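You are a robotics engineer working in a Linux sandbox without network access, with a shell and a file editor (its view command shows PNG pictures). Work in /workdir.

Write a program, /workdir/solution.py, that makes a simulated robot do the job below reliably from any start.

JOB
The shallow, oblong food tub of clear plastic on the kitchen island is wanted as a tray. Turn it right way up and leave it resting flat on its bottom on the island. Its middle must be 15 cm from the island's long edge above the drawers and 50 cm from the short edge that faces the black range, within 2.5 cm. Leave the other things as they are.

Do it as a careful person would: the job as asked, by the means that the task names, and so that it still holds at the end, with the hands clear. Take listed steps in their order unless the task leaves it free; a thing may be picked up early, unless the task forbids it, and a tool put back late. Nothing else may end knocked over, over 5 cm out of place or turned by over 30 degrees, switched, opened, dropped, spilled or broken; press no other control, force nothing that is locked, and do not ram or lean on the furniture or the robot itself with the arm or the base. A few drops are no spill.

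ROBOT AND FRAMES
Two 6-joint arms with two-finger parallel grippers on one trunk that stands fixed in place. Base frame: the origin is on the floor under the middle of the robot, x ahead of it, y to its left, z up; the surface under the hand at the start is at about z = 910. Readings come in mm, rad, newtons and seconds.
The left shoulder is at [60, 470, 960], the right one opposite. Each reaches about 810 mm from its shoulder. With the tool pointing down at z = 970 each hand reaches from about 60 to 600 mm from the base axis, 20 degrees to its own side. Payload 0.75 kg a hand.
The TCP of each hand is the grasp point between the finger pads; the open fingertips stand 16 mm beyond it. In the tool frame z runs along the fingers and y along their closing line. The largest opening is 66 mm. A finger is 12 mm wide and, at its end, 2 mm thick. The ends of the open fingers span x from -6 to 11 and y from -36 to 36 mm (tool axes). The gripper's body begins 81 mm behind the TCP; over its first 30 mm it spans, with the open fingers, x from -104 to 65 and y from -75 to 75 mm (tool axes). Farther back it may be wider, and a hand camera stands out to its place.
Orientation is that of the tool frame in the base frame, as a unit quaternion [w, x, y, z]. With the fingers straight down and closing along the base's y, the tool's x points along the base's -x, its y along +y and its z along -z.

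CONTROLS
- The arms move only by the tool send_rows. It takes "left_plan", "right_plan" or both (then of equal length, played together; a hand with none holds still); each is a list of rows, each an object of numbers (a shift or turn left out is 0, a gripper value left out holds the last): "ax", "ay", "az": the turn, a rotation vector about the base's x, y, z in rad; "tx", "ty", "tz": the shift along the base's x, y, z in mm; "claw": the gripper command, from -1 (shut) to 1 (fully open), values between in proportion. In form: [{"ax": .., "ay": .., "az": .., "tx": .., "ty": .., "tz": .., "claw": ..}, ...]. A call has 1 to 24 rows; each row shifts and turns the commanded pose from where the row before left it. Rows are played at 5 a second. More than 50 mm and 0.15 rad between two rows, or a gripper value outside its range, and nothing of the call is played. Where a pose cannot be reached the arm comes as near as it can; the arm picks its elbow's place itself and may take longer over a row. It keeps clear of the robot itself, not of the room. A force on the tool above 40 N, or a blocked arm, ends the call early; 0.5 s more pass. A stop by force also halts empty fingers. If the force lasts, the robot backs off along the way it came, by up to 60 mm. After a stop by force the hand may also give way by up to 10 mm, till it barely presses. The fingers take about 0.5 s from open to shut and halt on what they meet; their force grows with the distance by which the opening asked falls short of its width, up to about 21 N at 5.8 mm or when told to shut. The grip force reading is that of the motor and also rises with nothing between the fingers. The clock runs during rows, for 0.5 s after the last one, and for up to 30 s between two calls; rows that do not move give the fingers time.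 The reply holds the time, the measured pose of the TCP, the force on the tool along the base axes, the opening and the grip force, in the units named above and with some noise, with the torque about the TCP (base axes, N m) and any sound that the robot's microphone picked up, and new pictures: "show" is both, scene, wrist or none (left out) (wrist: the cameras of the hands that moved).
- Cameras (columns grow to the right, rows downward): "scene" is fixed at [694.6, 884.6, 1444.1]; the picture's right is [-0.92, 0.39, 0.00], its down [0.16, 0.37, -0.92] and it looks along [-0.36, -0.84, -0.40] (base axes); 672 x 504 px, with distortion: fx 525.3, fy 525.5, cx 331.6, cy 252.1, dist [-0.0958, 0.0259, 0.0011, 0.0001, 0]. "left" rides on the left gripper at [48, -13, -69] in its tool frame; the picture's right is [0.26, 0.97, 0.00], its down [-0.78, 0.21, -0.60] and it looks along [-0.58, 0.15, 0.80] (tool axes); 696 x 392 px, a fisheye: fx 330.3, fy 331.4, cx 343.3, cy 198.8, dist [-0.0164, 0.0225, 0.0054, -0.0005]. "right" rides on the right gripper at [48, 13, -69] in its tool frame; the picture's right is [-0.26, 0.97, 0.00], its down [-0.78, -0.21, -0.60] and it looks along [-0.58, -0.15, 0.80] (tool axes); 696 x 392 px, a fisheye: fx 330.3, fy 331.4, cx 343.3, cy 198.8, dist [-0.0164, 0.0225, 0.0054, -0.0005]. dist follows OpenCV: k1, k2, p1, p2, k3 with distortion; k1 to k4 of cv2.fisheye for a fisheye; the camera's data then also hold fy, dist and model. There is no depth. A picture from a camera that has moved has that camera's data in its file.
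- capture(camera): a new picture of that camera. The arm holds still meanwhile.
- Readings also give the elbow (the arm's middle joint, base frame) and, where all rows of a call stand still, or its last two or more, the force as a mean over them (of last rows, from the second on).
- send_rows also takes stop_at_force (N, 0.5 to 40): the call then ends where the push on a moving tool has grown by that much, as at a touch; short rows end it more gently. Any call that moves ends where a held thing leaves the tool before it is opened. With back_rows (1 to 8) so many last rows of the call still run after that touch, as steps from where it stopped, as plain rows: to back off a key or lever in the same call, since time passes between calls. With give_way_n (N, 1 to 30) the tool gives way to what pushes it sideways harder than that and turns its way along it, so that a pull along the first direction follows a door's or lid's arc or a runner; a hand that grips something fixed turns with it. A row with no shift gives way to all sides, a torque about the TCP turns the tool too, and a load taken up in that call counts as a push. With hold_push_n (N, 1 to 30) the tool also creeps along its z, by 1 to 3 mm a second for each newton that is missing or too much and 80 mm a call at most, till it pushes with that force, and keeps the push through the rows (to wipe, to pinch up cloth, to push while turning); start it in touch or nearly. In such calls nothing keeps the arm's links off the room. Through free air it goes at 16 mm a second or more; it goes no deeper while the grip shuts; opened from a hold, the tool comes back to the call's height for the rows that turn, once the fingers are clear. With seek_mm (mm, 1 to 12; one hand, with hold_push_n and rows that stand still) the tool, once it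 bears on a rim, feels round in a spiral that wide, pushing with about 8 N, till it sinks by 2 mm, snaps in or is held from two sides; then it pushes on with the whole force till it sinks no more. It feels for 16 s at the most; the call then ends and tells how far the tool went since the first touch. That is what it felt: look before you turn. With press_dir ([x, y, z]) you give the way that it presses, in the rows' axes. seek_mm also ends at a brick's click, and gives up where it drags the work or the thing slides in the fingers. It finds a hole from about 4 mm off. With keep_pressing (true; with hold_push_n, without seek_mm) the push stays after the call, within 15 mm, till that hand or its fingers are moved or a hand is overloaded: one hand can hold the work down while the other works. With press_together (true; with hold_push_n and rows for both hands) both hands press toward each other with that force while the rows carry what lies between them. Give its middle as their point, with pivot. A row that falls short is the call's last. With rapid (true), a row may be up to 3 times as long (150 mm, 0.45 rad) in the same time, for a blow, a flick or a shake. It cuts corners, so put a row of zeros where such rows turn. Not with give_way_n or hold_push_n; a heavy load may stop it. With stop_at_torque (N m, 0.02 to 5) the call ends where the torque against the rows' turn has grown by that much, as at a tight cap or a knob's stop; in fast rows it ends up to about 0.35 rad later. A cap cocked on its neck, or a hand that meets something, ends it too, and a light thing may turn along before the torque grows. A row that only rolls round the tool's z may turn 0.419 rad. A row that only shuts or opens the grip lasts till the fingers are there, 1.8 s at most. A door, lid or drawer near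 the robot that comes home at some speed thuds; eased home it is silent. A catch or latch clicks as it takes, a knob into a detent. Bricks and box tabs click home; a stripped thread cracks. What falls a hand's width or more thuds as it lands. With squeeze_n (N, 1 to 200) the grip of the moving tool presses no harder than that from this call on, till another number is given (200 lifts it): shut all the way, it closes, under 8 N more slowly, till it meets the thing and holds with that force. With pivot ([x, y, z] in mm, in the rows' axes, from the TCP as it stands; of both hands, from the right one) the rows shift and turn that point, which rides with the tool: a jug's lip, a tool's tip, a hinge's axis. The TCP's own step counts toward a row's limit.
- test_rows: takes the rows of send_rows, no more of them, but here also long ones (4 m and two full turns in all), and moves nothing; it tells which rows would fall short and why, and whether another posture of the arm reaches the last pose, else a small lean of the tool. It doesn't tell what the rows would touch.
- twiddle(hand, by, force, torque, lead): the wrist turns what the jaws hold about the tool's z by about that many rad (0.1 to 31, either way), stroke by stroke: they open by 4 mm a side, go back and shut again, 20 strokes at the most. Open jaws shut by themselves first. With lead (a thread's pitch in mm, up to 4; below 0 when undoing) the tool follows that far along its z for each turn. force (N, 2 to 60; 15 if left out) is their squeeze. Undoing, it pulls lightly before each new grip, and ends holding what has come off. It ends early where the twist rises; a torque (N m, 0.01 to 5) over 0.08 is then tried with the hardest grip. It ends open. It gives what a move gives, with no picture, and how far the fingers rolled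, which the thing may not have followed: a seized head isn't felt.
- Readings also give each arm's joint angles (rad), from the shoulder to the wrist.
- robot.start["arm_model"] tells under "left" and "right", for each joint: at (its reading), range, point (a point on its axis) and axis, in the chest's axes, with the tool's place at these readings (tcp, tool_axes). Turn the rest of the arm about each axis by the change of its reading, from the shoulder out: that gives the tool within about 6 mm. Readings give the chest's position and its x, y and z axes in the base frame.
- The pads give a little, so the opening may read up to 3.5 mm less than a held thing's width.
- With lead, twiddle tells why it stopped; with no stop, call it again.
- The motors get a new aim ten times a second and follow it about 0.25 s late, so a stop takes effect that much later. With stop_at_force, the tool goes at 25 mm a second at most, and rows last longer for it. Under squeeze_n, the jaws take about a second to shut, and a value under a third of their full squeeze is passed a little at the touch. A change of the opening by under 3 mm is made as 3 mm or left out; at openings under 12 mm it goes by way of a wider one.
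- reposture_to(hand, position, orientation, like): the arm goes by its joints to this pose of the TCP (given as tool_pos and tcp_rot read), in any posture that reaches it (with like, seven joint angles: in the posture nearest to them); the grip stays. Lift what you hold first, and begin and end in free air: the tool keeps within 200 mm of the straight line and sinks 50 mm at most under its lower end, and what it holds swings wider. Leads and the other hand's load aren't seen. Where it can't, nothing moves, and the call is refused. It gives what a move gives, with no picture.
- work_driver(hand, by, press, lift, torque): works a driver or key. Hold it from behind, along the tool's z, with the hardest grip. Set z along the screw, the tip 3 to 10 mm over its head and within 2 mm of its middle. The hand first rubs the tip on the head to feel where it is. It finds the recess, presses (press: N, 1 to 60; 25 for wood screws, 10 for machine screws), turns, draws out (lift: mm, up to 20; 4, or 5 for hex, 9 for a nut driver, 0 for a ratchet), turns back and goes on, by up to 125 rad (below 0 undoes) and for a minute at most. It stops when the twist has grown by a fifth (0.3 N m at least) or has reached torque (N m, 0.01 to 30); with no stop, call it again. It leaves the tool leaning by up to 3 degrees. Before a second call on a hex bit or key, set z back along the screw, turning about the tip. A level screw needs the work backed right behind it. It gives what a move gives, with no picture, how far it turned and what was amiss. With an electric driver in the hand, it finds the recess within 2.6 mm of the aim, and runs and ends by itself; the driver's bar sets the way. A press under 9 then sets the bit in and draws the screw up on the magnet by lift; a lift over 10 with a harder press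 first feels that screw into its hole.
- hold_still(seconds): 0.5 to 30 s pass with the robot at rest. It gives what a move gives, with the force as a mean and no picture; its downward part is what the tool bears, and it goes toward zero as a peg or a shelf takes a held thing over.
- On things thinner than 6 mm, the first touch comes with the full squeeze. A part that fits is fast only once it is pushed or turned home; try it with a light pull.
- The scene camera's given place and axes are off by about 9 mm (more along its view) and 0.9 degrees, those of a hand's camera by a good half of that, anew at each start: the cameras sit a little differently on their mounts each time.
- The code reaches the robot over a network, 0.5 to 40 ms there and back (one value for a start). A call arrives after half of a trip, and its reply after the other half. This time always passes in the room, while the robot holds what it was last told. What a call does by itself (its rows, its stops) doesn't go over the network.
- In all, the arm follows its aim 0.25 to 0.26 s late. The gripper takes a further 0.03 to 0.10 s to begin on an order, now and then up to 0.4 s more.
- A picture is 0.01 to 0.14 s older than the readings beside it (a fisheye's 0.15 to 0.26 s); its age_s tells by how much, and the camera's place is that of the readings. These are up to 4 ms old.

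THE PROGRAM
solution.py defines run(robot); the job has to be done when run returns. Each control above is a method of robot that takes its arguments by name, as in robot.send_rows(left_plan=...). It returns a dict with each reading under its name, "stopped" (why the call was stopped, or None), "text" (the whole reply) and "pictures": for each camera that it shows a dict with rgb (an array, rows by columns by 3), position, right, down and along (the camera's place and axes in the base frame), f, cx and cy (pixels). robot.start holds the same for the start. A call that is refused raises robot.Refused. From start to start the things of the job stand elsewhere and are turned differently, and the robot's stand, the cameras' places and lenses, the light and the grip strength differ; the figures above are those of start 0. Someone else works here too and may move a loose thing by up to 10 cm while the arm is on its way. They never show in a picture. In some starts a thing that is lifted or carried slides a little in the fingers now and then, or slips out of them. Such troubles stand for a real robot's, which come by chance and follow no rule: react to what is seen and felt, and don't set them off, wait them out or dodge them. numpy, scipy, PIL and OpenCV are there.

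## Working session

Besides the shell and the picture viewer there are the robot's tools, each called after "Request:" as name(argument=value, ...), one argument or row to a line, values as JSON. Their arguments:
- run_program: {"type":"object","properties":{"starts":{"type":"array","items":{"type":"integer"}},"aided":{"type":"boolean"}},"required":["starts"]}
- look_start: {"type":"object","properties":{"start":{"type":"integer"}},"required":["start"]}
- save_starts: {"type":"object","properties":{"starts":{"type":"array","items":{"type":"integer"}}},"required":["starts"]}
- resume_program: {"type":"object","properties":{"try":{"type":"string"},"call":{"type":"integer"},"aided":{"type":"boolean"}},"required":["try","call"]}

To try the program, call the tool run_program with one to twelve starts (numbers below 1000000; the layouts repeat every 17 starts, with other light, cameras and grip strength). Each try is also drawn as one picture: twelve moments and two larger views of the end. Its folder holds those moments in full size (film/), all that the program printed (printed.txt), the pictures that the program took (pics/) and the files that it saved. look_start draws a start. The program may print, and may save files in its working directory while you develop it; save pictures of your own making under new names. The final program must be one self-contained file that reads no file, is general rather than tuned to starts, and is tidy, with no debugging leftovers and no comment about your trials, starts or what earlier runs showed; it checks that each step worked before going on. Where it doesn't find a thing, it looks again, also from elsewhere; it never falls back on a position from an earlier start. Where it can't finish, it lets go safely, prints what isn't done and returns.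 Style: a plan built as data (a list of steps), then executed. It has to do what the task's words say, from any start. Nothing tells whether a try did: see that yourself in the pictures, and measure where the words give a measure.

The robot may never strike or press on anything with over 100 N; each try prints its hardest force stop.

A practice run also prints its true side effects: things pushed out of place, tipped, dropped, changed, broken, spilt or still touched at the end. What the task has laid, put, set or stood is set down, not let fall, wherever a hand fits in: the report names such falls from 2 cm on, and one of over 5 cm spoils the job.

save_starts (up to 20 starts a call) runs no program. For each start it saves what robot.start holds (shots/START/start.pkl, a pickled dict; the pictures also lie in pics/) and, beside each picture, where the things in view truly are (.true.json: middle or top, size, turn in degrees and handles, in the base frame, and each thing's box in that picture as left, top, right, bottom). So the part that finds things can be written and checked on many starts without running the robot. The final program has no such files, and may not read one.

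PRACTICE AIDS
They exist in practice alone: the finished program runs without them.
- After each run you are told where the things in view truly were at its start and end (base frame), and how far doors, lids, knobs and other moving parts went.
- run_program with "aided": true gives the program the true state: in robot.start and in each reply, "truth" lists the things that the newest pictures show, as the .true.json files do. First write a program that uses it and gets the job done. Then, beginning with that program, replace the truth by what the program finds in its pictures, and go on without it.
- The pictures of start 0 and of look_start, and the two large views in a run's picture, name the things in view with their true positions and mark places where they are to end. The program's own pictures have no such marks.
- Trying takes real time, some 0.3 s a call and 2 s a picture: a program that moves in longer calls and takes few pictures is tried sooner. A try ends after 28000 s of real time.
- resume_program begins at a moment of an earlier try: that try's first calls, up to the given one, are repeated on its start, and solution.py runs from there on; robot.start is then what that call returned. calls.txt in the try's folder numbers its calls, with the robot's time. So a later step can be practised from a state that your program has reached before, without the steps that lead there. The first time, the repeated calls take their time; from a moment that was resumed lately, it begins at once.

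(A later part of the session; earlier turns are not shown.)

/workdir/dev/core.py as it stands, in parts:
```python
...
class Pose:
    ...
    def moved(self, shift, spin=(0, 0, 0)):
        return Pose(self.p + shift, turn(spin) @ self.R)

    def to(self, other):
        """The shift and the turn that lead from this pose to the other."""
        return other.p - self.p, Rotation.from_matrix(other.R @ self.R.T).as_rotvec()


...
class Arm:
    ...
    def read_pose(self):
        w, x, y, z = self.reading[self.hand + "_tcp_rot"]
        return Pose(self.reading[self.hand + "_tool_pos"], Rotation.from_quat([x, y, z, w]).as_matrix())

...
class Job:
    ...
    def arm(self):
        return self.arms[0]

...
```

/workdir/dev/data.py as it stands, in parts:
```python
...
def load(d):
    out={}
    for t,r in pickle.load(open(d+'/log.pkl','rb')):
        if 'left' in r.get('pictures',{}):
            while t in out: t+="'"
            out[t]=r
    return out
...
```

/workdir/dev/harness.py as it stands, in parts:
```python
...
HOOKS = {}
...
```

View /workdir/runs/009_start13/film.png

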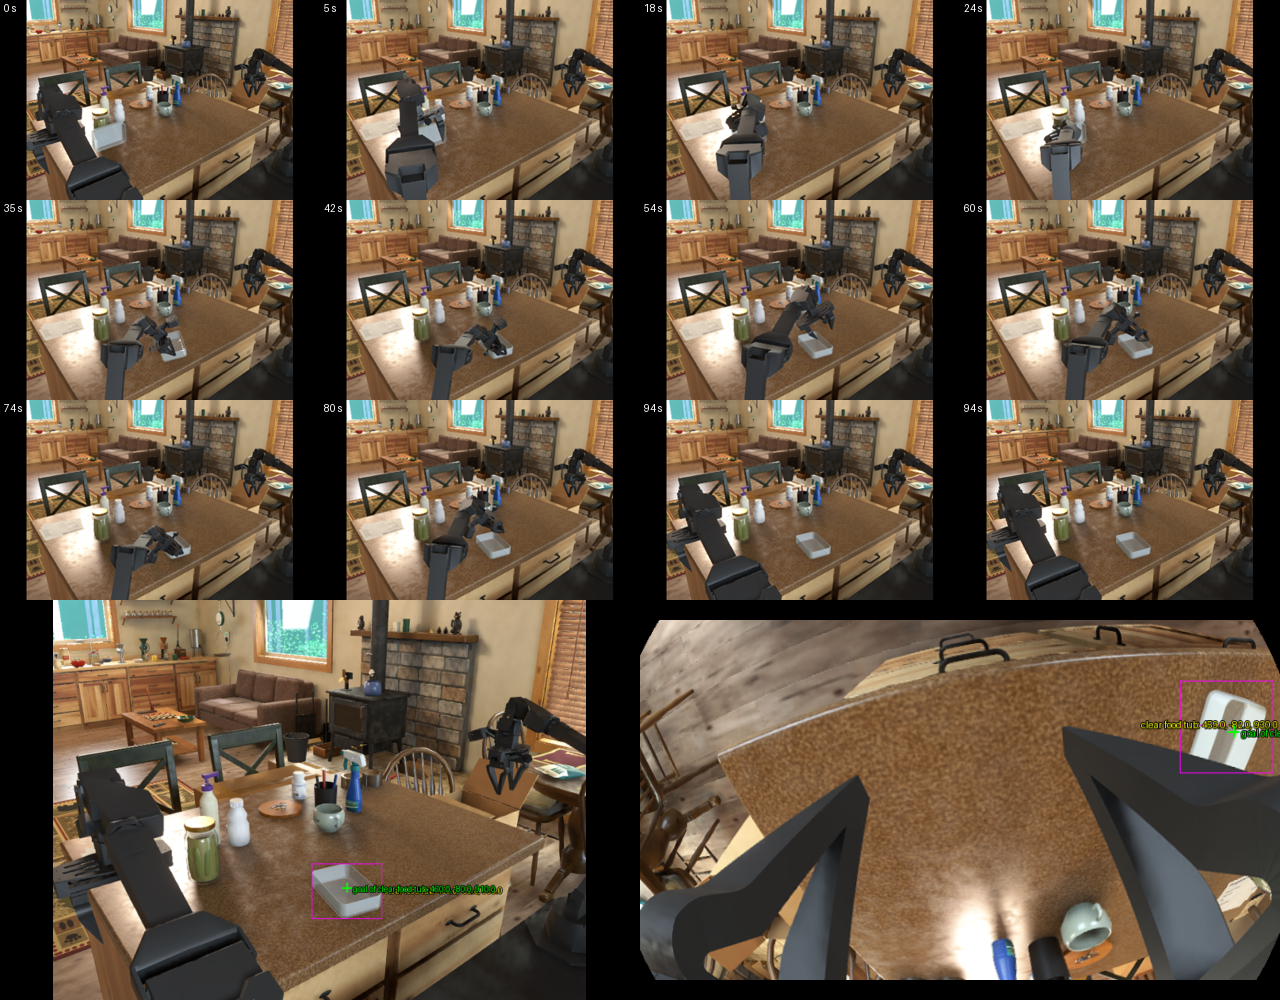

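```bash
cd /workdir/dev; cat > scen.py <<'E'
def scenario(proxy):
    pic = proxy.start["pictures"]["left"]
    rng = np.random.default_rng(int(pic["f"] * 10 + pic["cx"] * 1000) + SALT)
    kind = KINDS[rng.integers(len(KINDS))]
    if kind == "drop":
        where = int(rng.choice(DROPS)); print("Setback-scenario drop at row", where)
        send = proxy.send_rows; state = {"done": False, "rows": 0}
        def patched(**k):
            key = [x for x in k if x.endswith("_plan")][0]; rows = k[key]; hand = key[:-5]
            if state["done"] or not proxy.step.startswith(("lift", "turn")) or "claw" in rows[0]: return send(**k)
            rows = [r for r in rows]
            if state["rows"] + len(rows) <= where:
                state["rows"] += len(rows); return send(**k)
            n = max(1, where - state["rows"]); state["done"] = True
            part = [dict(r) for r in rows[:n + 2]]
            part[max(0, min(n, len(part) - 1) - 1)]["claw"] = -0.6
            send(**{key: part})
            r = send(**{key: [{"claw": -1}] * 2}, show="scene")
            cmd = JOB[0].arm.command
            for row in part: cmd = cmd.moved([row[x] for x in ("tx", "ty", "tz")], [row[x] for x in ("ax", "ay", "az")])
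            JOB[0].arm.reading = r
            sh, sp = cmd.to(JOB[0].arm.read_pose())
            send(**{key: [dict(zip(("tx", "ty", "tz", "ax", "ay", "az"), np.r_[sh, sp].tolist()))]})
            r = dict(r); r["stopped"] = "simulated: the held thing left the tool"; return r
        proxy.send_rows = patched
        HOOKS[("before", "find the tub")] = lambda job: JOB.append(job)
    if kind == "move":
        step = str(rng.choice(MOVE_STEPS)); a = rng.uniform(-1.9, 1.9); d = rng.uniform(30, 100); dy = rng.uniform(-0.3, 0.3)
        shift = d * np.array([np.cos(a), np.sin(a), 0]); print("Setback-scenario belief off before", step, shift.round(), round(dy, 2))
        def hook(job): job.tub = job.tub._replace(place=job.tub.place + shift, yaw=job.tub.yaw + dy)
        HOOKS[("before", step)] = hook
JOB = []
E
cat core.py harness.py scen.py > ../solution.py; cat >> ../solution.py <<'E'
SALT=0; KINDS=["drop"]; DROPS=[3,5,8,10,12,15,18,22,26]
E
```

```text
(no output)
```

Request:
run_program(
  starts=[0,1,2,3,4,5,6,7,9,13],
  aided=true,
)

```text
start 0: the program ran to its end; ended at 100 s after 52 calls; force stops 0; side effects: none; picture: runs/010_start0/film.png
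truly, at the start (base frame, mm): clear food tub middle [617.0, 200.0, 965.0], turned 89.0 degrees; island far edge top [395.0, -140.0, 910.0], turned 90.0 degrees; sugar bowl middle [656.0, -300.0, 944.0], turned 165.0 degrees
truly, at the end (base frame, mm): clear food tub middle [410.0, -34.0, 930.0], turned 142.0 degrees; island far edge top [395.0, -140.0, 910.0], turned 90.0 degrees; sugar bowl middle [656.0, -300.0, 944.0], turned 165.0 degrees
truly, parts that move: island right cabinet drawer slides from 0 (shut) to 490 (open) mm: 0 at the start, 0 to 0 on the way, 0 at the end; shampoo pump bottle pump slides from 0 (shut) to 13 (open) mm: -0 at the start, -0 to -0 on the way, -0 at the end
Setback-scenario drop at row 10
Setback at turn it right way up and carry it: simulated: the held thing left the tool
Done: the tub rests flat on its bottom, 2 mm from its place.

start 1: the program ran to its end; ended at 100 s after 52 calls; force stops 0; side effects: none; picture: runs/010_start1/film.png
truly, at the start (base frame, mm): clear food tub middle [617.0, 200.0, 965.0], turned 89.0 degrees; island far edge top [395.0, -140.0, 910.0], turned 90.0 degrees
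truly, at the end (base frame, mm): clear food tub middle [407.0, -33.0, 930.0], turned 144.0 degrees; island far edge top [395.0, -140.0, 910.0], turned 90.0 degrees
truly, parts that move: shampoo pump bottle pump slides from 0 (shut) to 13 (open) mm: -0 at the start, -0 to -0 on the way, -0 at the end
Setback-scenario drop at row 10
Setback at turn it right way up and carry it: simulated: the held thing left the tool
Done: the tub rests flat on its bottom, 5 mm from its place.

start 2: the program ran to its end; ended at 99 s after 51 calls; force stops 0; side effects: none; picture: runs/010_start2/film.png
truly, at the start (base frame, mm): clear food tub middle [617.0, 200.0, 965.0], turned 89.0 degrees; island far edge top [395.0, -140.0, 910.0], turned 90.0 degrees
truly, at the end (base frame, mm): clear food tub middle [407.0, -29.0, 930.0], turned 131.0 degrees; island far edge top [395.0, -140.0, 910.0], turned 90.0 degrees
truly, parts that move: shampoo pump bottle pump slides from 0 (shut) to 13 (open) mm: -0 at the start, -0 to -0 on the way, -0 at the end
Setback-scenario drop at row 10
Setback at turn it right way up and carry it: simulated: the held thing left the tool
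Done: the tub rests flat on its bottom, 5 mm from its place.

start 3: the program ran to its end; ended at 98 s after 51 calls; force stops 0; side effects: none; picture: runs/010_start3/film.png
truly, at the start (base frame, mm): clear food tub middle [617.0, 200.0, 965.0], turned 89.0 degrees; island far edge top [395.0, -140.0, 910.0], turned 90.0 degrees
truly, at the end (base frame, mm): clear food tub middle [410.0, -33.0, 930.0], turned 135.0 degrees; island far edge top [395.0, -140.0, 910.0], turned 90.0 degrees
truly, parts that move: shampoo pump bottle pump slides from 0 (shut) to 13 (open) mm: -0 at the start, -0 to -0 on the way, -0 at the end
Setback-scenario drop at row 10
Setback at turn it right way up and carry it: simulated: the held thing left the tool
Done: the tub rests flat on its bottom, 3 mm from its place.

start 4: the program ran to its end; ended at 100 s after 52 calls; force stops 0; side effects: none; picture: runs/010_start4/film.png
truly, at the start (base frame, mm): clear food tub middle [617.0, 200.0, 965.0], turned 89.0 degrees; island far edge top [395.0, -140.0, 910.0], turned 90.0 degrees; spray bottle middle [707.0, -466.0, 1015.0], turned -170.0 degrees; sugar bowl middle [632.0, -300.0, 944.0], turned 165.0 degrees; third spray bottle trigger middle [737.0, -461.0, 1076.0], turned to -0.0 degrees (shut 0.0, open 20.0)
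truly, at the end (base frame, mm): clear food tub middle [411.0, -33.0, 930.0], turned 146.0 degrees; island far edge top [395.0, -140.0, 910.0], turned 90.0 degrees; spray bottle middle [707.0, -466.0, 1015.0], turned -170.0 degrees; sugar bowl middle [632.0, -300.0, 944.0], turned 165.0 degrees; third spray bottle trigger middle [737.0, -461.0, 1076.0], turned to -0.0 degrees (shut 0.0, open 20.0)
truly, parts that move: third spray bottle trigger turns from 0 (shut) to 20 (open) degrees: -0 at the start, -0 to -0 on the way, -0 at the end; shampoo pump bottle pump slides from 0 (shut) to 13 (open) mm: -0 at the start, -0 to -0 on the way, -0 at the end
Setback-scenario drop at row 10
Setback at turn it right way up and carry it: simulated: the held thing left the tool
Done: the tub rests flat on its bottom, 3 mm from its place.

start 5: the program ran to its end; ended at 100 s after 52 calls; force stops 0; side effects: none; picture: runs/010_start5/film.png
truly, at the start (base frame, mm): clear food tub middle [617.0, 150.0, 965.0], turned 89.0 degrees; island far edge top [395.0, -190.0, 910.0], turned 90.0 degrees
truly, at the end (base frame, mm): clear food tub middle [408.0, -84.0, 930.0], turned 148.0 degrees; island far edge top [395.0, -190.0, 910.0], turned 90.0 degrees
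truly, parts that move: island right cabinet drawer slides from 0 (shut) to 490 (open) mm: 0 at the start, 0 to 0 on the way, 0 at the end; shampoo pump bottle pump slides from 0 (shut) to 13 (open) mm: -0 at the start, -0 to -0 on the way, -0 at the end
Setback-scenario drop at row 10
Setback at turn it right way up and carry it: simulated: the held thing left the tool
Done: the tub rests flat on its bottom, 4 mm from its place.

start 6: the program ran to its end; ended at 102 s after 52 calls; force stops 0; side effects: none; picture: runs/010_start6/film.png
truly, at the start (base frame, mm): clear food tub middle [667.0, 200.0, 965.0], turned 89.0 degrees; island far edge top [445.0, -140.0, 910.0], turned 90.0 degrees
truly, at the end (base frame, mm): clear food tub middle [457.0, -32.0, 930.0], turned 159.0 degrees; island far edge top [445.0, -140.0, 910.0], turned 90.0 degrees
truly, parts that move: island right cabinet drawer slides from 0 (shut) to 490 (open) mm: 0 at the start, 0 to 0 on the way, 0 at the end; shampoo pump bottle pump slides from 0 (shut) to 13 (open) mm: -0 at the start, -0 to -0 on the way, -0 at the end
Setback-scenario drop at row 10
Setback at turn it right way up and carry it: simulated: the held thing left the tool
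Done: the tub rests flat on its bottom, 4 mm from its place.

start 7: the program ran to its end; ended at 95 s after 51 calls; force stops 0; side effects: none; picture: runs/010_start7/film.png
truly, at the start (base frame, mm): clear food tub middle [617.0, 250.0, 965.0], turned 89.0 degrees; island far edge top [395.0, -90.0, 910.0], turned 90.0 degrees
truly, at the end (base frame, mm): clear food tub middle [411.0, 15.0, 930.0], turned 125.0 degrees; island far edge top [395.0, -90.0, 910.0], turned 90.0 degrees
truly, parts that move: shampoo pump bottle pump slides from 0 (shut) to 13 (open) mm: -0 at the start, -0 to -0 on the way, -0 at the end
Setback-scenario drop at row 10
Setback at turn it right way up and carry it: simulated: the held thing left the tool
Done: the tub rests flat on its bottom, 3 mm from its place.

start 9: the program ran to its end; ended at 126 s after 65 calls; force stops 0; side effects: none; picture: runs/010_start9/film.png
truly, at the start (base frame, mm): clear food tub middle [617.0, 250.0, 965.0], turned 89.0 degrees; island far edge top [395.0, -90.0, 910.0], turned 90.0 degrees
truly, at the end (base frame, mm): clear food tub middle [408.0, 18.0, 930.0], turned 87.0 degrees; island far edge top [395.0, -90.0, 910.0], turned 90.0 degrees
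truly, parts that move: island right cabinet drawer slides from 0 (shut) to 490 (open) mm: 0 at the start, 0 to 0 on the way, 0 at the end; shampoo pump bottle pump slides from 0 (shut) to 13 (open) mm: -0 at the start, -0 to -0 on the way, -0 at the end
Setback-scenario drop at row 10
Setback at turn it right way up and carry it: simulated: the held thing left the tool
Setback at line up with its wall: the tub has been moved
Done: the tub rests flat on its bottom, 3 mm from its place.

start 13: the program ran to its end; ended at 137 s after 71 calls; force stops 0; side effects: none; picture: runs/010_start13/film.png
truly, at the start (base frame, mm): clear food tub middle [667.0, 150.0, 965.0], turned 89.0 degrees; island far edge top [445.0, -190.0, 910.0], turned 90.0 degrees
truly, at the end (base frame, mm): clear food tub middle [461.0, -84.0, 930.0], turned 168.0 degrees; island far edge top [445.0, -190.0, 910.0], turned 90.0 degrees
truly, parts that move: island right cabinet drawer slides from 0 (shut) to 490 (open) mm: 0 at the start, 0 to 0 on the way, 0 at the end; shampoo pump bottle pump slides from 0 (shut) to 13 (open) mm: -0 at the start, -0 to -0 on the way, -0 at the end
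Setback-scenario drop at row 10
Setback at turn it right way up and carry it: simulated: the held thing left the tool
Setback at check its place: the tub lies 14 mm off its place
Done: the tub rests flat on its bottom, 1 mm from its place.
```

```bash
cd /workdir; cat > dev/brief.sh <<'E'
#!/bin/bash
# brief.sh RUN : one line per key event
for d in /workdir/runs/$1_start*; do echo "== $(basename $d)"; grep -E "^(Setback|Done|Not done|Trace|   move|   search n=2|pinch|turn it)" $d/out.txt | sed -E 's/ lag .*gap/ gap/; s/ corner.*//; s/\| [^|]*( open [-0-9.]*)$/\1/' | cut -c1-${2:-150}; done
E
chmod +x dev/brief.sh; for s in 0 2 6 13; do grep -E "^(find the tub|   search n=2)" runs/010_start$s/out.txt | sed -n 3,4p | sed -E 's/ lag .*gap/ gap/' | cut -c1-170; done; sed -n '/^Setback at turn/,/^pinch/p' runs/010_start9/out.txt | sed -E 's/ lag .*gap/ gap/' | cut -c1-170
```

```text
   search n=2 r=60 1.3s: (551,198) yaw 93 tilt 90 s 0.69 | (587,195) yaw 92 tilt 0 s 0.36 | (549,246) yaw 92 tilt 90 s 0.34 open 0.08
find the tub           t 51.0 left [ 401.  224. 1134.] gap 66.0 0.1 ([556.0, 202.0, 965.0], 93.0, 90)
   search n=2 r=60 1.2s: (539,201) yaw 92 tilt 90 s 0.76 | (537,238) yaw 92 tilt 90 s 0.47 | (574,195) yaw 91 tilt 0 s 0.36 open 0.06
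find the tub           t 50.6 left [ 384.  222. 1131.] gap 66.1 0.1 ([553.0, 201.0, 965.0], 92.0, 90)
   search n=2 r=60 1.3s: (608,205) yaw 89 tilt 90 s 0.84 | (608,243) yaw 89 tilt 90 s 0.47 | (644,199) yaw 89 tilt 0 s 0.45 open 0.06
find the tub           t 51.5 left [ 452.  221. 1138.] gap 65.9 0.1 ([606.0, 205.0, 965.0], 89.0, 90)
   search n=2 r=60 1.4s: (607,159) yaw 90 tilt 90 s 0.80 | (608,211) yaw 89 tilt 90 s 0.44 | (643,152) yaw 90 tilt 0 s 0.42 open 0.04
find the tub           t 51.2 left [ 434.  184. 1110.] gap 65.9 0.1 ([611.0, 153.0, 965.0], 90.0, 90)
Setback at turn it right way up and carry it: simulated: the held thing left the tool
put down what is held  t 32.7 left [ 494.  315. 1005.] gap 0.0 26.1 ([590.0, 246.0, 930.0], 90.0, 0)
let go                 t 40.4 left [ 422.  316. 1085.] gap 66.0 0.0 ([590.0, 246.0, 930.0], 90.0, 0)
find the island's edge t 40.4 left [ 422.  316. 1085.] gap 66.0 0.0 ([590.0, 246.0, 930.0], 90.0, 0)
   view 0.6s links [85, 97] rms 0.35 [ 0.   0.1  0.5 -0.2  1.3  1.2] pale -0.64
   search n=1 r=220 0.8s: (584,244) yaw 90 tilt 0 s 0.70 | (584,275) yaw 90 tilt 0 s 0.46 | (548,300) yaw 90 tilt 90 s 0.41 
   view 0.8s links [48, 56, 116] rms 0.34 [-0.   0.1  0.5 -0.2  1.3  1.2] pale -0.63
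   search n=2 r=60 1.3s: (584,244) yaw 90 tilt 0 s 0.76 | (585,283) yaw 89 tilt 0 s 0.43 | (548,265) yaw 90 tilt 90 s 0.39 open -0.01
find the tub           t 50.4 left [ 423.  253. 1141.] gap 66.0 0.1 ([590.0, 246.0, 930.0], 90.0, 0)
   move left [84.  3.  6.] z [ 0.5  -0.   -0.87] swing 0 [-0.33  1.    1.38  0.25  0.71  2.67] corner [258.  518.2 910. ]
choose a grip          t 50.4 left [ 423.  253. 1141.] gap 66.0 0.1 ([590.0, 246.0, 930.0], 90.0, 0)
   view 0.6s links [14, 27, 44] rms 0.37 [ 0.   0.1  0.5 -0.2  1.3  1.2] pale -0.63
   search n=1 r=120 0.1s: (583,244) yaw 90 tilt 0 s 0.86 | (582,312) yaw 92 tilt 0 s 0.30 | (583,212) yaw 90 tilt 0 s 0.23 
hover over the tub     t 59.2 left [ 538.  337. 1033.] gap 66.0 0.1 ([590.0, 246.0, 930.0], 90.0, 0)
   view 0.4s links [22, 41] rms 0.37 [-0.   0.1  0.4 -0.2  1.3  1.3] pale -0.62
   search n=1 r=120 0.1s: (583,244) yaw 90 tilt 0 s 0.91 | (583,310) yaw 90 tilt 0 s 0.33 | (583,195) yaw 90 tilt 0 s 0.27 
come near the tub      t 61.3 left [ 576.  327. 1023.] gap 66.0 0.1 ([590.0, 246.0, 930.0], 90.0, 0)
   view 0.5s links [16, 23] rms 0.33 [ 0.   0.1  0.4 -0.2  1.4  1.4] pale -0.64
   search n=1 r=120 0.1s: (520,231) yaw 88 tilt 0 s 0.70 | (485,232) yaw 91 tilt 0 s 0.32 | (519,312) yaw 96 tilt 0 s 0.15 
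line up with its wall  t 63.3 left [578. 326. 988.] gap 66.0 0.1 ([526.0, 233.0, 930.0], 88.0, 0)
Setback at line up with its wall: the tub has been moved
put down what is held  t 63.3 left [578. 326. 988.] gap 66.0 0.1 ([526.0, 233.0, 930.0], 88.0, 0)
let go                 t 65.8 left [ 541.  339. 1075.] gap 66.0 0.1 ([526.0, 233.0, 930.0], 88.0, 0)
find the island's edge t 65.8 left [ 541.  339. 1075.] gap 66.0 0.1 ([526.0, 233.0, 930.0], 88.0, 0)
   view 0.7s links [85, 121, 24] rms 0.32 [-0.   0.1  0.5 -0.2  1.4  1.4] pale -0.64
   search n=1 r=220 1.0s: (520,231) yaw 87 tilt 0 s 0.87 | (523,270) yaw 86 tilt 0 s 0.43 | (728,334) yaw 168 tilt 0 s 0.27 
   view 0.9s links [72, 113, 159] rms 0.33 [-0.   0.   0.3 -0.1  1.4  1.4] pale -0.63
   search n=2 r=60 1.3s: (521,231) yaw 87 tilt 0 s 0.83 | (524,282) yaw 87 tilt 0 s 0.42 | (517,232) yaw 270 tilt 15 s 0.40 open 0.01
find the tub           t 76.3 left [ 366.  249. 1132.] gap 66.0 0.1 ([526.0, 233.0, 930.0], 88.0, 0)
   move left [84.  3.  6.] z [ 0.5  -0.02 -0.87] swing 0 [-0.39  1.16  1.61  0.29  0.64  2.61] corner [258.5 518.2 910. ]
choose a grip          t 76.3 left [ 366.  249. 1132.] gap 66.0 0.1 ([526.0, 233.0, 930.0], 88.0, 0)
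   view 0.5s links [43, 57, 48] rms 0.33 [-0.   0.   0.4 -0.1  1.4  1.4] pale -0.64
   search n=1 r=120 0.1s: (520,231) yaw 88 tilt 0 s 0.88 | (522,293) yaw 89 tilt 0 s 0.29 | (567,228) yaw 85 tilt 0 s 0.18 
hover over the tub     t 85.4 left [ 479.  327. 1037.] gap 66.0 0.2 ([526.0, 233.0, 930.0], 88.0, 0)
   view 0.5s links [23, 31, 44] rms 0.32 [ 0.   0.1  0.4 -0.1  1.5  1.3] pale -0.64
   search n=1 r=120 0.1s: (520,232) yaw 87 tilt 0 s 0.91 | (518,197) yaw 88 tilt 0 s 0.35 | (523,298) yaw 86 tilt 0 s 0.26 
come near the tub      t 87.4 left [ 514.  316. 1022.] gap 66.0 0.0 ([526.0, 233.0, 930.0], 88.0, 0)
   view 0.4s links [9, 46] rms 0.40 [-0.   0.1  0.5 -0.1  1.4  1.3] pale -0.63
   search n=1 r=120 0.1s: (519,232) yaw 87 tilt 0 s 0.90 | (521,271) yaw 88 tilt 0 s 0.35 | (482,154) yaw 40 tilt 0 s 0.12 
line up with its wall  t 89.5 left [517. 315. 989.] gap 66.0 0.1 ([526.0, 233.0, 930.0], 88.0, 0)
straddle the wall      t 92.2 left [517. 315. 937.] gap 66.0 0.0 ([526.0, 233.0, 930.0], 88.0, 0)
pinch the wall         t 93.8 left [517. 315. 936.] gap 1.8 32.5 ([526.0, 231.0, 930.0], 88.0, 0)
```

```bash
cd /workdir/dev; sed -i 's/pic = proxy.start\["pictures"\]\["left"\]/pic = proxy.start["pictures"]["scene"]/; s/int(pic\["f"\] \* 10 + pic\["cx"\] \* 1000)/int(abs(pic["position"][0]) * 1000 + abs(pic["position"][2]) * 10)/' scen.py
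cat > mk.sh <<'E'
#!/bin/bash
cd /workdir/dev; if [ -n "$1" ]; then (cat core.py harness.py scen.py; echo "$1") > ../solution.py; else cat core.py harness.py > ../solution.py; fi
E
chmod +x mk.sh; ./mk.sh 'SALT=0; KINDS=["drop"]; DROPS=[3,4,5,6,7,8,12,14,16,18,22,26]'
```

```text
(no output)
```

Request:
run_program(
  starts=[0,1,2,3,5,6,7,8,9,13,14,15],
  aided=true,
)

```text
start 0: the program ran to its end; ended at 99 s after 52 calls; force stops 0; side effects: none; picture: runs/011_start0/film.png
truly, at the start (base frame, mm): clear food tub middle [617.0, 200.0, 965.0], turned 89.0 degrees; island far edge top [395.0, -140.0, 910.0], turned 90.0 degrees; sugar bowl middle [656.0, -300.0, 944.0], turned 165.0 degrees
truly, at the end (base frame, mm): clear food tub middle [409.0, -36.0, 930.0], turned 141.0 degrees; island far edge top [395.0, -140.0, 910.0], turned 90.0 degrees; sugar bowl middle [656.0, -300.0, 944.0], turned 165.0 degrees
truly, parts that move: island right cabinet drawer slides from 0 (shut) to 490 (open) mm: 0 at the start, 0 to 0 on the way, 0 at the end; shampoo pump bottle pump slides from 0 (shut) to 13 (open) mm: -0 at the start, -0 to -0 on the way, -0 at the end
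Setback-scenario drop at row 8
Setback at turn it right way up and carry it: simulated: the held thing left the tool
Done: the tub rests flat on its bottom, 5 mm from its place.

start 1: the program ran to its end; ended at 101 s after 52 calls; force stops 0; side effects: none; picture: runs/011_start1/film.png
truly, at the start (base frame, mm): clear food tub middle [617.0, 200.0, 965.0], turned 89.0 degrees; island far edge top [395.0, -140.0, 910.0], turned 90.0 degrees
truly, at the end (base frame, mm): clear food tub middle [407.0, -33.0, 930.0], turned 139.0 degrees; island far edge top [395.0, -140.0, 910.0], turned 90.0 degrees
truly, parts that move: shampoo pump bottle pump slides from 0 (shut) to 13 (open) mm: -0 at the start, -0 to -0 on the way, -0 at the end
Setback-scenario drop at row 3
Setback at lift the tub: simulated: the held thing left the tool
Done: the tub rests flat on its bottom, 4 mm from its place.

start 2: the program ran to its end; ended at 122 s after 64 calls; force stops 0; side effects: none; picture: runs/011_start2/film.png
truly, at the start (base frame, mm): clear food tub middle [617.0, 200.0, 965.0], turned 89.0 degrees; island far edge top [395.0, -140.0, 910.0], turned 90.0 degrees
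truly, at the end (base frame, mm): clear food tub middle [410.0, -31.0, 930.0], turned 100.0 degrees; island far edge top [395.0, -140.0, 910.0], turned 90.0 degrees
truly, parts that move: shampoo pump bottle pump slides from 0 (shut) to 13 (open) mm: -0 at the start, -0 to -0 on the way, -0 at the end
Setback-scenario drop at row 14
Setback at turn it right way up and carry it: simulated: the held thing left the tool
Setback at line up with its wall: the tub has been moved
Done: the tub rests flat on its bottom, 3 mm from its place.

start 3: the program ran to its end; ended at 314 s after 163 calls; force stops 0; side effects: none; picture: runs/011_start3/film.png
truly, at the start (base frame, mm): clear food tub middle [617.0, 200.0, 965.0], turned 89.0 degrees; island far edge top [395.0, -140.0, 910.0], turned 90.0 degrees
truly, at the end (base frame, mm): clear food tub middle [408.0, -31.0, 930.0], turned 136.0 degrees; island far edge top [395.0, -140.0, 910.0], turned 90.0 degrees
truly, parts that move: shampoo pump bottle pump slides from 0 (shut) to 13 (open) mm: -0 at the start, -0 to -0 on the way, -0 at the end; island right cabinet drawer slides from 0 (shut) to 490 (open) mm: 0 at the start, 0 to 0 on the way, 0 at the end; third spray bottle trigger turns from 0 (shut) to 20 (open) degrees: -0 at the start, -0 to -0 on the way, -0 at the end; island left cabinet top drawer slides from 0 (shut) to 490 (open) mm: 0 at the start, 0 to 0 on the way, 0 at the end
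Setback-scenario drop at row 7
Setback at lift the tub: simulated: the held thing left the tool
Setback at let go: a pose was out of reach
Setback at find the tub: the tub is not to be seen
Setback at set it down: stopped in row 10 (left hand): the force on the tool changed by as much as was asked; the commanded pose now lies on the row's
Done: the tub rests flat on its bottom, 4 mm from its place.

start 5: the program ran to its end; ended at 99 s after 52 calls; force stops 0; side effects: none; picture: runs/011_start5/film.png
truly, at the start (base frame, mm): clear food tub middle [617.0, 150.0, 965.0], turned 89.0 degrees; island far edge top [395.0, -190.0, 910.0], turned 90.0 degrees
truly, at the end (base frame, mm): clear food tub middle [410.0, -82.0, 930.0], turned 87.0 degrees; island far edge top [395.0, -190.0, 910.0], turned 90.0 degrees
truly, parts that move: island right cabinet drawer slides from 0 (shut) to 490 (open) mm: 0 at the start, 0 to 0 on the way, 0 at the end; shampoo pump bottle pump slides from 0 (shut) to 13 (open) mm: -0 at the start, -0 to -0 on the way, -0 at the end
Setback-scenario drop at row 8
Setback at turn it right way up and carry it: simulated: the held thing left the tool
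Done: the tub rests flat on its bottom, 2 mm from its place.

start 6: the program ran to its end; ended at 97 s after 49 calls; force stops 0; side effects: none; picture: runs/011_start6/film.png
truly, at the start (base frame, mm): clear food tub middle [667.0, 200.0, 965.0], turned 89.0 degrees; island far edge top [445.0, -140.0, 910.0], turned 90.0 degrees
truly, at the end (base frame, mm): clear food tub middle [465.0, -30.0, 930.0], turned 120.0 degrees; island far edge top [445.0, -140.0, 910.0], turned 90.0 degrees
truly, parts that move: island right cabinet drawer slides from 0 (shut) to 490 (open) mm: 0 at the start, 0 to 0 on the way, 0 at the end; shampoo pump bottle pump slides from 0 (shut) to 13 (open) mm: -0 at the start, -0 to -0 on the way, -0 at the end; island left cabinet top drawer slides from 0 (shut) to 490 (open) mm: 0 at the start, 0 to 0 on the way, 0 at the end
Setback-scenario drop at row 18
Setback at turn it right way up and carry it: simulated: the held thing left the tool
Done: the tub rests flat on its bottom, 2 mm from its place.

start 7: the program ran to its end; ended at 118 s after 64 calls; force stops 0; side effects: none; picture: runs/011_start7/film.png
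truly, at the start (base frame, mm): clear food tub middle [617.0, 250.0, 965.0], turned 89.0 degrees; island far edge top [395.0, -90.0, 910.0], turned 90.0 degrees
truly, at the end (base frame, mm): clear food tub middle [411.0, 19.0, 930.0], turned 107.0 degrees; island far edge top [395.0, -90.0, 910.0], turned 90.0 degrees
truly, parts that move: shampoo pump bottle pump slides from 0 (shut) to 13 (open) mm: -0 at the start, -0 to -0 on the way, -0 at the end
Setback-scenario drop at row 16
Setback at turn it right way up and carry it: simulated: the held thing left the tool
Setback at line up with its wall: the tub has been moved
Done: the tub rests flat on its bottom, 2 mm from its place.

start 8: the program ran to its end; ended at 100 s after 52 calls; force stops 0; side effects: none; picture: runs/011_start8/film.png
truly, at the start (base frame, mm): clear food tub middle [617.0, 200.0, 965.0], turned 89.0 degrees; island far edge top [395.0, -140.0, 910.0], turned 90.0 degrees
truly, at the end (base frame, mm): clear food tub middle [409.0, -32.0, 930.0], turned 139.0 degrees; island far edge top [395.0, -140.0, 910.0], turned 90.0 degrees
truly, parts that move: island right cabinet drawer slides from 0 (shut) to 490 (open) mm: 0 at the start, 0 to 0 on the way, 0 at the end; shampoo pump bottle pump slides from 0 (shut) to 13 (open) mm: -0 at the start, -0 to -0 on the way, -0 at the end
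Setback-scenario drop at row 5
Setback at lift the tub: simulated: the held thing left the tool
Done: the tub rests flat on its bottom, 4 mm from its place.

start 9: the program ran to its end; ended at 98 s after 51 calls; force stops 0; side effects: none; picture: runs/011_start9/film.png
truly, at the start (base frame, mm): clear food tub middle [617.0, 250.0, 965.0], turned 89.0 degrees; island far edge top [395.0, -90.0, 910.0], turned 90.0 degrees
truly, at the end (base frame, mm): clear food tub middle [407.0, 18.0, 930.0], turned 129.0 degrees; island far edge top [395.0, -90.0, 910.0], turned 90.0 degrees
truly, parts that move: island right cabinet drawer slides from 0 (shut) to 490 (open) mm: 0 at the start, 0 to 0 on the way, 0 at the end; shampoo pump bottle pump slides from 0 (shut) to 13 (open) mm: -0 at the start, -0 to -0 on the way, -0 at the end
Setback-scenario drop at row 3
Setback at lift the tub: simulated: the held thing left the tool
Done: the tub rests flat on its bottom, 5 mm from its place.

start 13: the program ran to its end; ended at 101 s after 52 calls; force stops 0; side effects: none; picture: runs/011_start13/film.png
truly, at the start (base frame, mm): clear food tub middle [667.0, 150.0, 965.0], turned 89.0 degrees; island far edge top [445.0, -190.0, 910.0], turned 90.0 degrees
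truly, at the end (base frame, mm): clear food tub middle [454.0, -85.0, 930.0], turned 166.0 degrees; island far edge top [445.0, -190.0, 910.0], turned 90.0 degrees
truly, parts that move: island right cabinet drawer slides from 0 (shut) to 490 (open) mm: 0 at the start, 0 to 0 on the way, 0 at the end; shampoo pump bottle pump slides from 0 (shut) to 13 (open) mm: -0 at the start, -0 to -0 on the way, -0 at the end
Setback-scenario drop at row 8
Setback at turn it right way up and carry it: simulated: the held thing left the tool
Done: the tub rests flat on its bottom, 8 mm from its place.

start 14: the program ran to its end; ended at 96 s after 51 calls; force stops 0; side effects: none; picture: runs/011_start14/film.png
truly, at the start (base frame, mm): clear food tub middle [617.0, 200.0, 965.0], turned 89.0 degrees; island far edge top [395.0, -140.0, 910.0], turned 90.0 degrees
truly, at the end (base frame, mm): clear food tub middle [410.0, -30.0, 930.0], turned 102.0 degrees; island far edge top [395.0, -140.0, 910.0], turned 90.0 degrees
truly, parts that move: shampoo pump bottle pump slides from 0 (shut) to 13 (open) mm: -0 at the start, -0 to -0 on the way, -0 at the end
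Setback-scenario drop at row 22
Setback at turn it right way up and carry it: simulated: the held thing left the tool
Done: the tub rests flat on its bottom, 2 mm from its place.

start 15: the program ran to its end; ended at 101 s after 52 calls; force stops 0; side effects: none; picture: runs/011_start15/film.png
truly, at the start (base frame, mm): clear food tub middle [617.0, 150.0, 965.0], turned 89.0 degrees; island far edge top [395.0, -190.0, 910.0], turned 90.0 degrees
truly, at the end (base frame, mm): clear food tub middle [403.0, -87.0, 930.0], turned 157.0 degrees; island far edge top [395.0, -190.0, 910.0], turned 90.0 degrees
truly, parts that move: island right cabinet drawer slides from 0 (shut) to 490 (open) mm: 0 at the start, 0 to 0 on the way, 0 at the end; shampoo pump bottle pump slides from 0 (shut) to 13 (open) mm: -0 at the start, -0 to -0 on the way, -0 at the end
Setback-scenario drop at row 8
Setback at turn it right way up and carry it: simulated: the held thing left the tool
Done: the tub rests flat on its bottom, 9 mm from its place.
```

```bash
cd /workdir; sed -n '/^pinch/,$p' runs/011_start3/out.txt | grep -v "   view" | sed -E 's/ lag .*gap/ gap/; s/ corner.*//' | cut -c1-165 | head -70; python3 - <<'E'
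import pickle
l=pickle.load(open('/workdir/runs/011_start3/log.pkl','rb'))
for t,r in l:
    if r.get('stopped') or 'out of reach' in r.get('text',''): print(t,'|',r['stopped'],'|',[x for x in r['text'].split('\n') if 'reach' in x])
E
```

```text
pinch the wall         t 28.7 left [605. 275. 965.] gap 1.8 33.1 ([617.0, 199.0, 965.0], 89.0, 90)
lift the tub           t 32.1 left [555. 278. 985.] gap 1.8 33.6 ([574.0, 202.0, 965.0], 89.0, 90)
Setback at lift the tub: simulated: the held thing left the tool
put down what is held  t 34.8 left [557. 277. 984.] gap 1.8 33.4 ([576.0, 201.0, 965.0], 89.0, 90)
let go                 t 36.2 left [557. 277. 985.] gap 25.9 0.0 ([576.0, 201.0, 965.0], 89.0, 90)
Setback at let go: a pose was out of reach
find the island's edge t 36.2 left [557. 277. 985.] gap 25.9 0.0 ([576.0, 201.0, 965.0], 89.0, 90)
   search n=1 r=220 1.2s: (561,250) yaw 87 tilt 90 s 0.45 | (583,20) yaw 136 tilt 90 s 0.40 | (757,254) yaw 137 tilt 90 s 0.29 
   search n=2 r=60 1.2s: (564,269) yaw 85 tilt 90 s 0.35 | (609,238) yaw 264 tilt 45 s 0.24 | (593,263) yaw 85 tilt 15 s 0.21 open 0.05
   search n=2 r=60 1.0s: (560,207) yaw 87 tilt 90 s 0.37 | (563,281) yaw 89 tilt 90 s 0.29 | (600,277) yaw 85 tilt 0 s 0.27 open -0.15
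   search n=2 r=60 0.7s: (573,21) yaw 125 tilt 90 s 0.10 | (588,35) yaw 138 tilt 75 s 0.08 | (549,-30) yaw 244 tilt 60 s 0.05 open 0.18
   search n=2 r=60 0.5s: (622,76) yaw 150 tilt 0 s 0.02 | (539,-44) yaw 114 tilt 90 s -0.00 | (611,82) yaw 331 tilt 15 s -0.04 open 0.15
   search n=1 r=220 1.0s: (560,247) yaw 86 tilt 90 s 0.55 | (624,324) yaw 11 tilt 0 s 0.36 | (551,20) yaw 135 tilt 90 s 0.33 
   search n=2 r=60 1.1s: (562,247) yaw 85 tilt 90 s 0.41 | (562,280) yaw 89 tilt 90 s 0.34 | (597,234) yaw 84 tilt 0 s 0.22 open 0.06
   search n=2 r=60 1.2s: (558,207) yaw 85 tilt 90 s 0.38 | (562,280) yaw 89 tilt 90 s 0.30 | (593,277) yaw 83 tilt 15 s 0.28 open -0.04
   search n=2 r=60 0.9s: (623,281) yaw 158 tilt 90 s 0.36 | (589,249) yaw 265 tilt 15 s 0.24 | (596,249) yaw 85 tilt 0 s 0.20 open 0.01
   search n=2 r=60 0.6s: (617,273) yaw 152 tilt 90 s 0.12 | (618,272) yaw 331 tilt 75 s 0.09 | (630,267) yaw -2 tilt 0 s 0.08 open 0.25
   search n=1 r=220 0.8s: (538,-202) yaw 131 tilt 90 s 0.52 | (557,163) yaw 10 tilt 90 s 0.45 | (554,131) yaw 188 tilt 45 s 0.43 
   search n=2 r=60 0.4s: (492,-271) yaw 159 tilt 60 s 0.07 | (544,-268) yaw 22 tilt 90 s 0.04 | (515,-248) yaw 249 tilt 75 s -0.01 open -0.44
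   search n=2 r=60 0.3s: (608,-137) yaw 129 tilt 90 s 0.05 | (598,-134) yaw 132 tilt 15 s -0.01 | (603,-135) yaw 128 tilt 75 s -0.03 open 0.28
   search n=2 r=60 1.1s: (615,216) yaw 27 tilt 90 s 0.22 | (609,209) yaw 193 tilt 60 s 0.15 | (604,221) yaw 193 tilt 75 s 0.13 open -0.04
   search n=2 r=60 1.0s: (601,220) yaw 27 tilt 90 s 0.21 | (611,151) yaw 152 tilt 90 s 0.17 | (603,230) yaw 203 tilt 45 s 0.17 open -0.01
   search n=1 r=220 1.1s: (580,482) yaw 9 tilt 45 s 0.31 | (562,470) yaw 9 tilt 0 s 0.27 | (509,240) yaw 111 tilt 90 s 0.21 
   search n=1 r=220 0.9s: (756,-283) yaw 126 tilt 90 s 0.49 | (740,-225) yaw 105 tilt 90 s 0.38 | (488,-389) yaw 98 tilt 45 s 0.37 
   search n=2 r=60 0.7s: (814,-267) yaw 60 tilt 90 s 0.32 | (824,-315) yaw 25 tilt 90 s 0.26 | (820,-271) yaw 217 tilt 45 s 0.24 open 0.70
   search n=2 r=60 0.7s: (819,-285) yaw 56 tilt 90 s 0.26 | (825,-333) yaw 22 tilt 90 s 0.25 | (833,-286) yaw 215 tilt 45 s 0.22 open 0.66
   search n=2 r=60 0.8s: (766,-217) yaw 305 tilt 45 s 0.20 | (814,-283) yaw 51 tilt 90 s 0.19 | (813,-281) yaw 214 tilt 60 s 0.18 open -0.01
   search n=2 r=60 0.9s: (812,-295) yaw 57 tilt 90 s 0.24 | (788,-188) yaw 109 tilt 0 s 0.20 | (794,-290) yaw 227 tilt 75 s 0.16 open -0.02
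   search n=1 r=220 1.0s: (565,252) yaw 86 tilt 90 s 0.79 | (570,252) yaw 85 tilt 45 s 0.42 | (603,258) yaw 86 tilt 0 s 0.37 
   search n=2 r=60 1.2s: (566,252) yaw 86 tilt 90 s 0.49 | (563,216) yaw 85 tilt 90 s 0.39 | (597,276) yaw 87 tilt 15 s 0.33 open 0.07
   search n=2 r=60 1.2s: (564,216) yaw 86 tilt 90 s 0.39 | (570,287) yaw 84 tilt 90 s 0.34 | (596,274) yaw 86 tilt 15 s 0.26 open 0.01
   search n=1 r=220 1.1s: (428,113) yaw 8 tilt 90 s 0.59 | (449,115) yaw 7 tilt 0 s 0.47 | (450,108) yaw 187 tilt 45 s 0.43 
   search n=2 r=60 0.5s: (472,191) yaw 181 tilt 90 s 0.18 | (394,151) yaw 246 tilt 75 s 0.06 | (392,159) yaw 66 tilt 90 s 0.06 open 0.07
   search n=2 r=60 0.5s: (461,190) yaw 184 tilt 75 s 0.14 | (497,188) yaw 1 tilt 90 s 0.11 | (468,179) yaw 161 tilt 0 s -0.01 open -0.11
   search n=2 r=60 0.5s: (120,-8) yaw 96 tilt 90 s 0.07 | (128,81) yaw 32 tilt 90 s 0.07 | (117,76) yaw 271 tilt 75 s 0.05 open -0.00
   search n=2 r=60 0.4s: (122,-56) yaw 135 tilt 60 s 0.16 | (145,14) yaw 90 tilt 90 s 0.08 | (126,78) yaw 36 tilt 90 s 0.04 open 0.15
   search n=1 r=220 1.2s: (481,403) yaw 147 tilt 0 s 0.44 | (597,233) yaw 86 tilt 0 s 0.36 | (475,402) yaw 146 tilt 45 s 0.36 
   search n=2 r=60 0.5s: (507,462) yaw 1 tilt 75 s 0.09 | (539,454) yaw 13 tilt 90 s 0.08 | (447,452) yaw 26 tilt 90 s 0.05 open -0.25
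   search n=2 r=60 0.6s: (492,478) yaw 2 tilt 90 s 0.15 | (419,474) yaw 3 tilt 90 s 0.05 | (493,464) yaw 2 tilt 75 s -0.01 open -0.07
   search n=2 r=60 1.5s: (564,276) yaw 86 tilt 90 s 0.41 | (557,192) yaw 85 tilt 90 s 0.40 | (602,267) yaw 84 tilt 0 s 0.26 open 0.02
   search n=2 r=60 1.6s: (558,192) yaw 84 tilt 90 s 0.36 | (561,220) yaw 85 tilt 90 s 0.32 | (602,282) yaw 85 tilt 0 s 0.28 open 0.01
   search n=1 r=220 1.3s: (432,-19) yaw 188 tilt 45 s 0.57 | (456,-2) yaw 10 tilt 0 s 0.43 | (333,-344) yaw 121 tilt 45 s 0.41 
   search n=2 r=60 0.6s: (429,28) yaw 7 tilt 90 s 0.18 | (459,31) yaw 8 tilt 30 s 0.13 | (502,33) yaw 167 tilt 90 s 0.09 open -0.25
   search n=2 r=60 0.5s: (390,-88) yaw 105 tilt 90 s 0.04 | (471,55) yaw 156 tilt 0 s -0.02 | (388,-83) yaw 155 tilt 60 s -0.05 open -0.53
   search n=2 r=60 0.0s:  
   search n=2 r=60 0.0s:  
find the tub           t 192.6 left [ 277.  -61. 1114.] gap 25.9 0.1 ([569.0, 252.0, 965.0], 86.0, 90)
Setback at find the tub: the tub is not to be seen
put down what is held  t 192.6 left [ 277.  -61. 1114.] gap 25.9 0.1 ([569.0, 252.0, 965.0], 86.0, 90)
let go                 t 198.8 left [ 333.  -53. 1147.] gap 65.9 0.0 ([569.0, 252.0, 965.0], 86.0, 90)
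find the island's edge t 198.8 left [ 333.  -53. 1147.] gap 65.9 0.0 ([569.0, 252.0, 965.0], 86.0, 90)
   search n=1 r=220 1.5s: (170,200) yaw 89 tilt 90 s 0.47 | (135,201) yaw 89 tilt 0 s 0.45 | (160,174) yaw 89 tilt 45 s 0.43 
   search n=2 r=60 0.7s: (94,259) yaw 89 tilt 90 s 0.21 | (107,209) yaw 269 tilt 75 s 0.21 | (106,171) yaw 269 tilt 75 s 0.16 open -0.01
   search n=2 r=60 0.7s: (107,209) yaw 269 tilt 75 s 0.16 | (94,178) yaw 89 tilt 90 s 0.16 | (124,277) yaw 272 tilt 75 s 0.07 open 0.04
   search n=2 r=60 1.0s: (88,146) yaw 89 tilt 90 s 0.22 | (76,145) yaw 89 tilt 75 s 0.20 | (87,115) yaw 88 tilt 90 s 0.18 open -0.01
   search n=2 r=60 1.0s: (91,151) yaw 89 tilt 90 s 0.16 | (104,152) yaw 269 tilt 75 s 0.14 | (103,107) yaw 268 tilt 75 s 0.12 open -0.01
   search n=1 r=220 1.1s: (561,245) yaw 86 tilt 90 s 0.75 | (596,237) yaw 86 tilt 0 s 0.47 | (565,296) yaw 86 tilt 90 s 0.46 
   search n=2 r=60 1.5s: (561,245) yaw 86 tilt 90 s 0.79 | (563,281) yaw 86 tilt 90 s 0.48 | (595,237) yaw 86 tilt 0 s 0.41 open 0.05
find the tub           t 224.9 left [ 408.  254. 1112.] gap 65.9 0.0 ([569.0, 252.0, 965.0], 86.0, 90)
   move left [84. -5.  6.] z [ 0.71 -0.05 -0.71] swing 50 [-0.35  1.19  1.65  0.52  0.39  2.45]
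choose a grip          t 224.9 left [ 408.  254. 1112.] gap 65.9 0.0 ([569.0, 252.0, 965.0], 86.0, 90)
   search n=1 r=120 0.1s: (562,244) yaw 85 tilt 90 s 0.80 | (565,285) yaw 85 tilt 90 s 0.35 | (559,209) yaw 86 tilt 90 s 0.31 
hover over the tub     t 234.4 left [ 447.  346. 1091.] gap 65.9 0.0 ([569.0, 252.0, 965.0], 86.0, 90)
   search n=1 r=120 0.1s: (562,244) yaw 85 tilt 90 s 0.77 | (557,168) yaw 108 tilt 90 s 0.27 | (572,283) yaw 66 tilt 90 s 0.19 
come near the tub      t 237.2 left [ 488.  336. 1022.] gap 65.9 0.1 ([569.0, 252.0, 965.0], 86.0, 90)
   search n=1 r=120 0.1s: (564,244) yaw 85 tilt 90 s 0.75 | (560,204) yaw 94 tilt 90 s 0.29 | (586,309) yaw 52 tilt 90 s 0.23 
line up with its wall  t 239.6 left [511. 334. 963.] gap 65.9 0.0 ([569.0, 252.0, 965.0], 86.0, 90)
straddle the wall      t 242.4 left [557. 331. 945.] gap 65.9 0.1 ([569.0, 252.0, 965.0], 86.0, 90)
pinch the wall         t 244.3 left [558. 330. 946.] gap 1.8 33.2 ([569.0, 253.0, 965.0], 86.0, 90)
lift the tub           t 246.3 left [505. 336. 949.] gap 1.8 32.9 ([518.0, 258.0, 968.0], 86.0, 89)
let go | None | ["left hand out of reach, approached as far as the arm can: row 1 (row 1: the arm can't take that pose from this posture; short by 0.0 mm and 0.052 rad)"]
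set it down | stopped in row 10 (left hand): the force on the tool changed by as much as was asked; the commanded pose now lies on the row's line, as far along as the tool got | []
```

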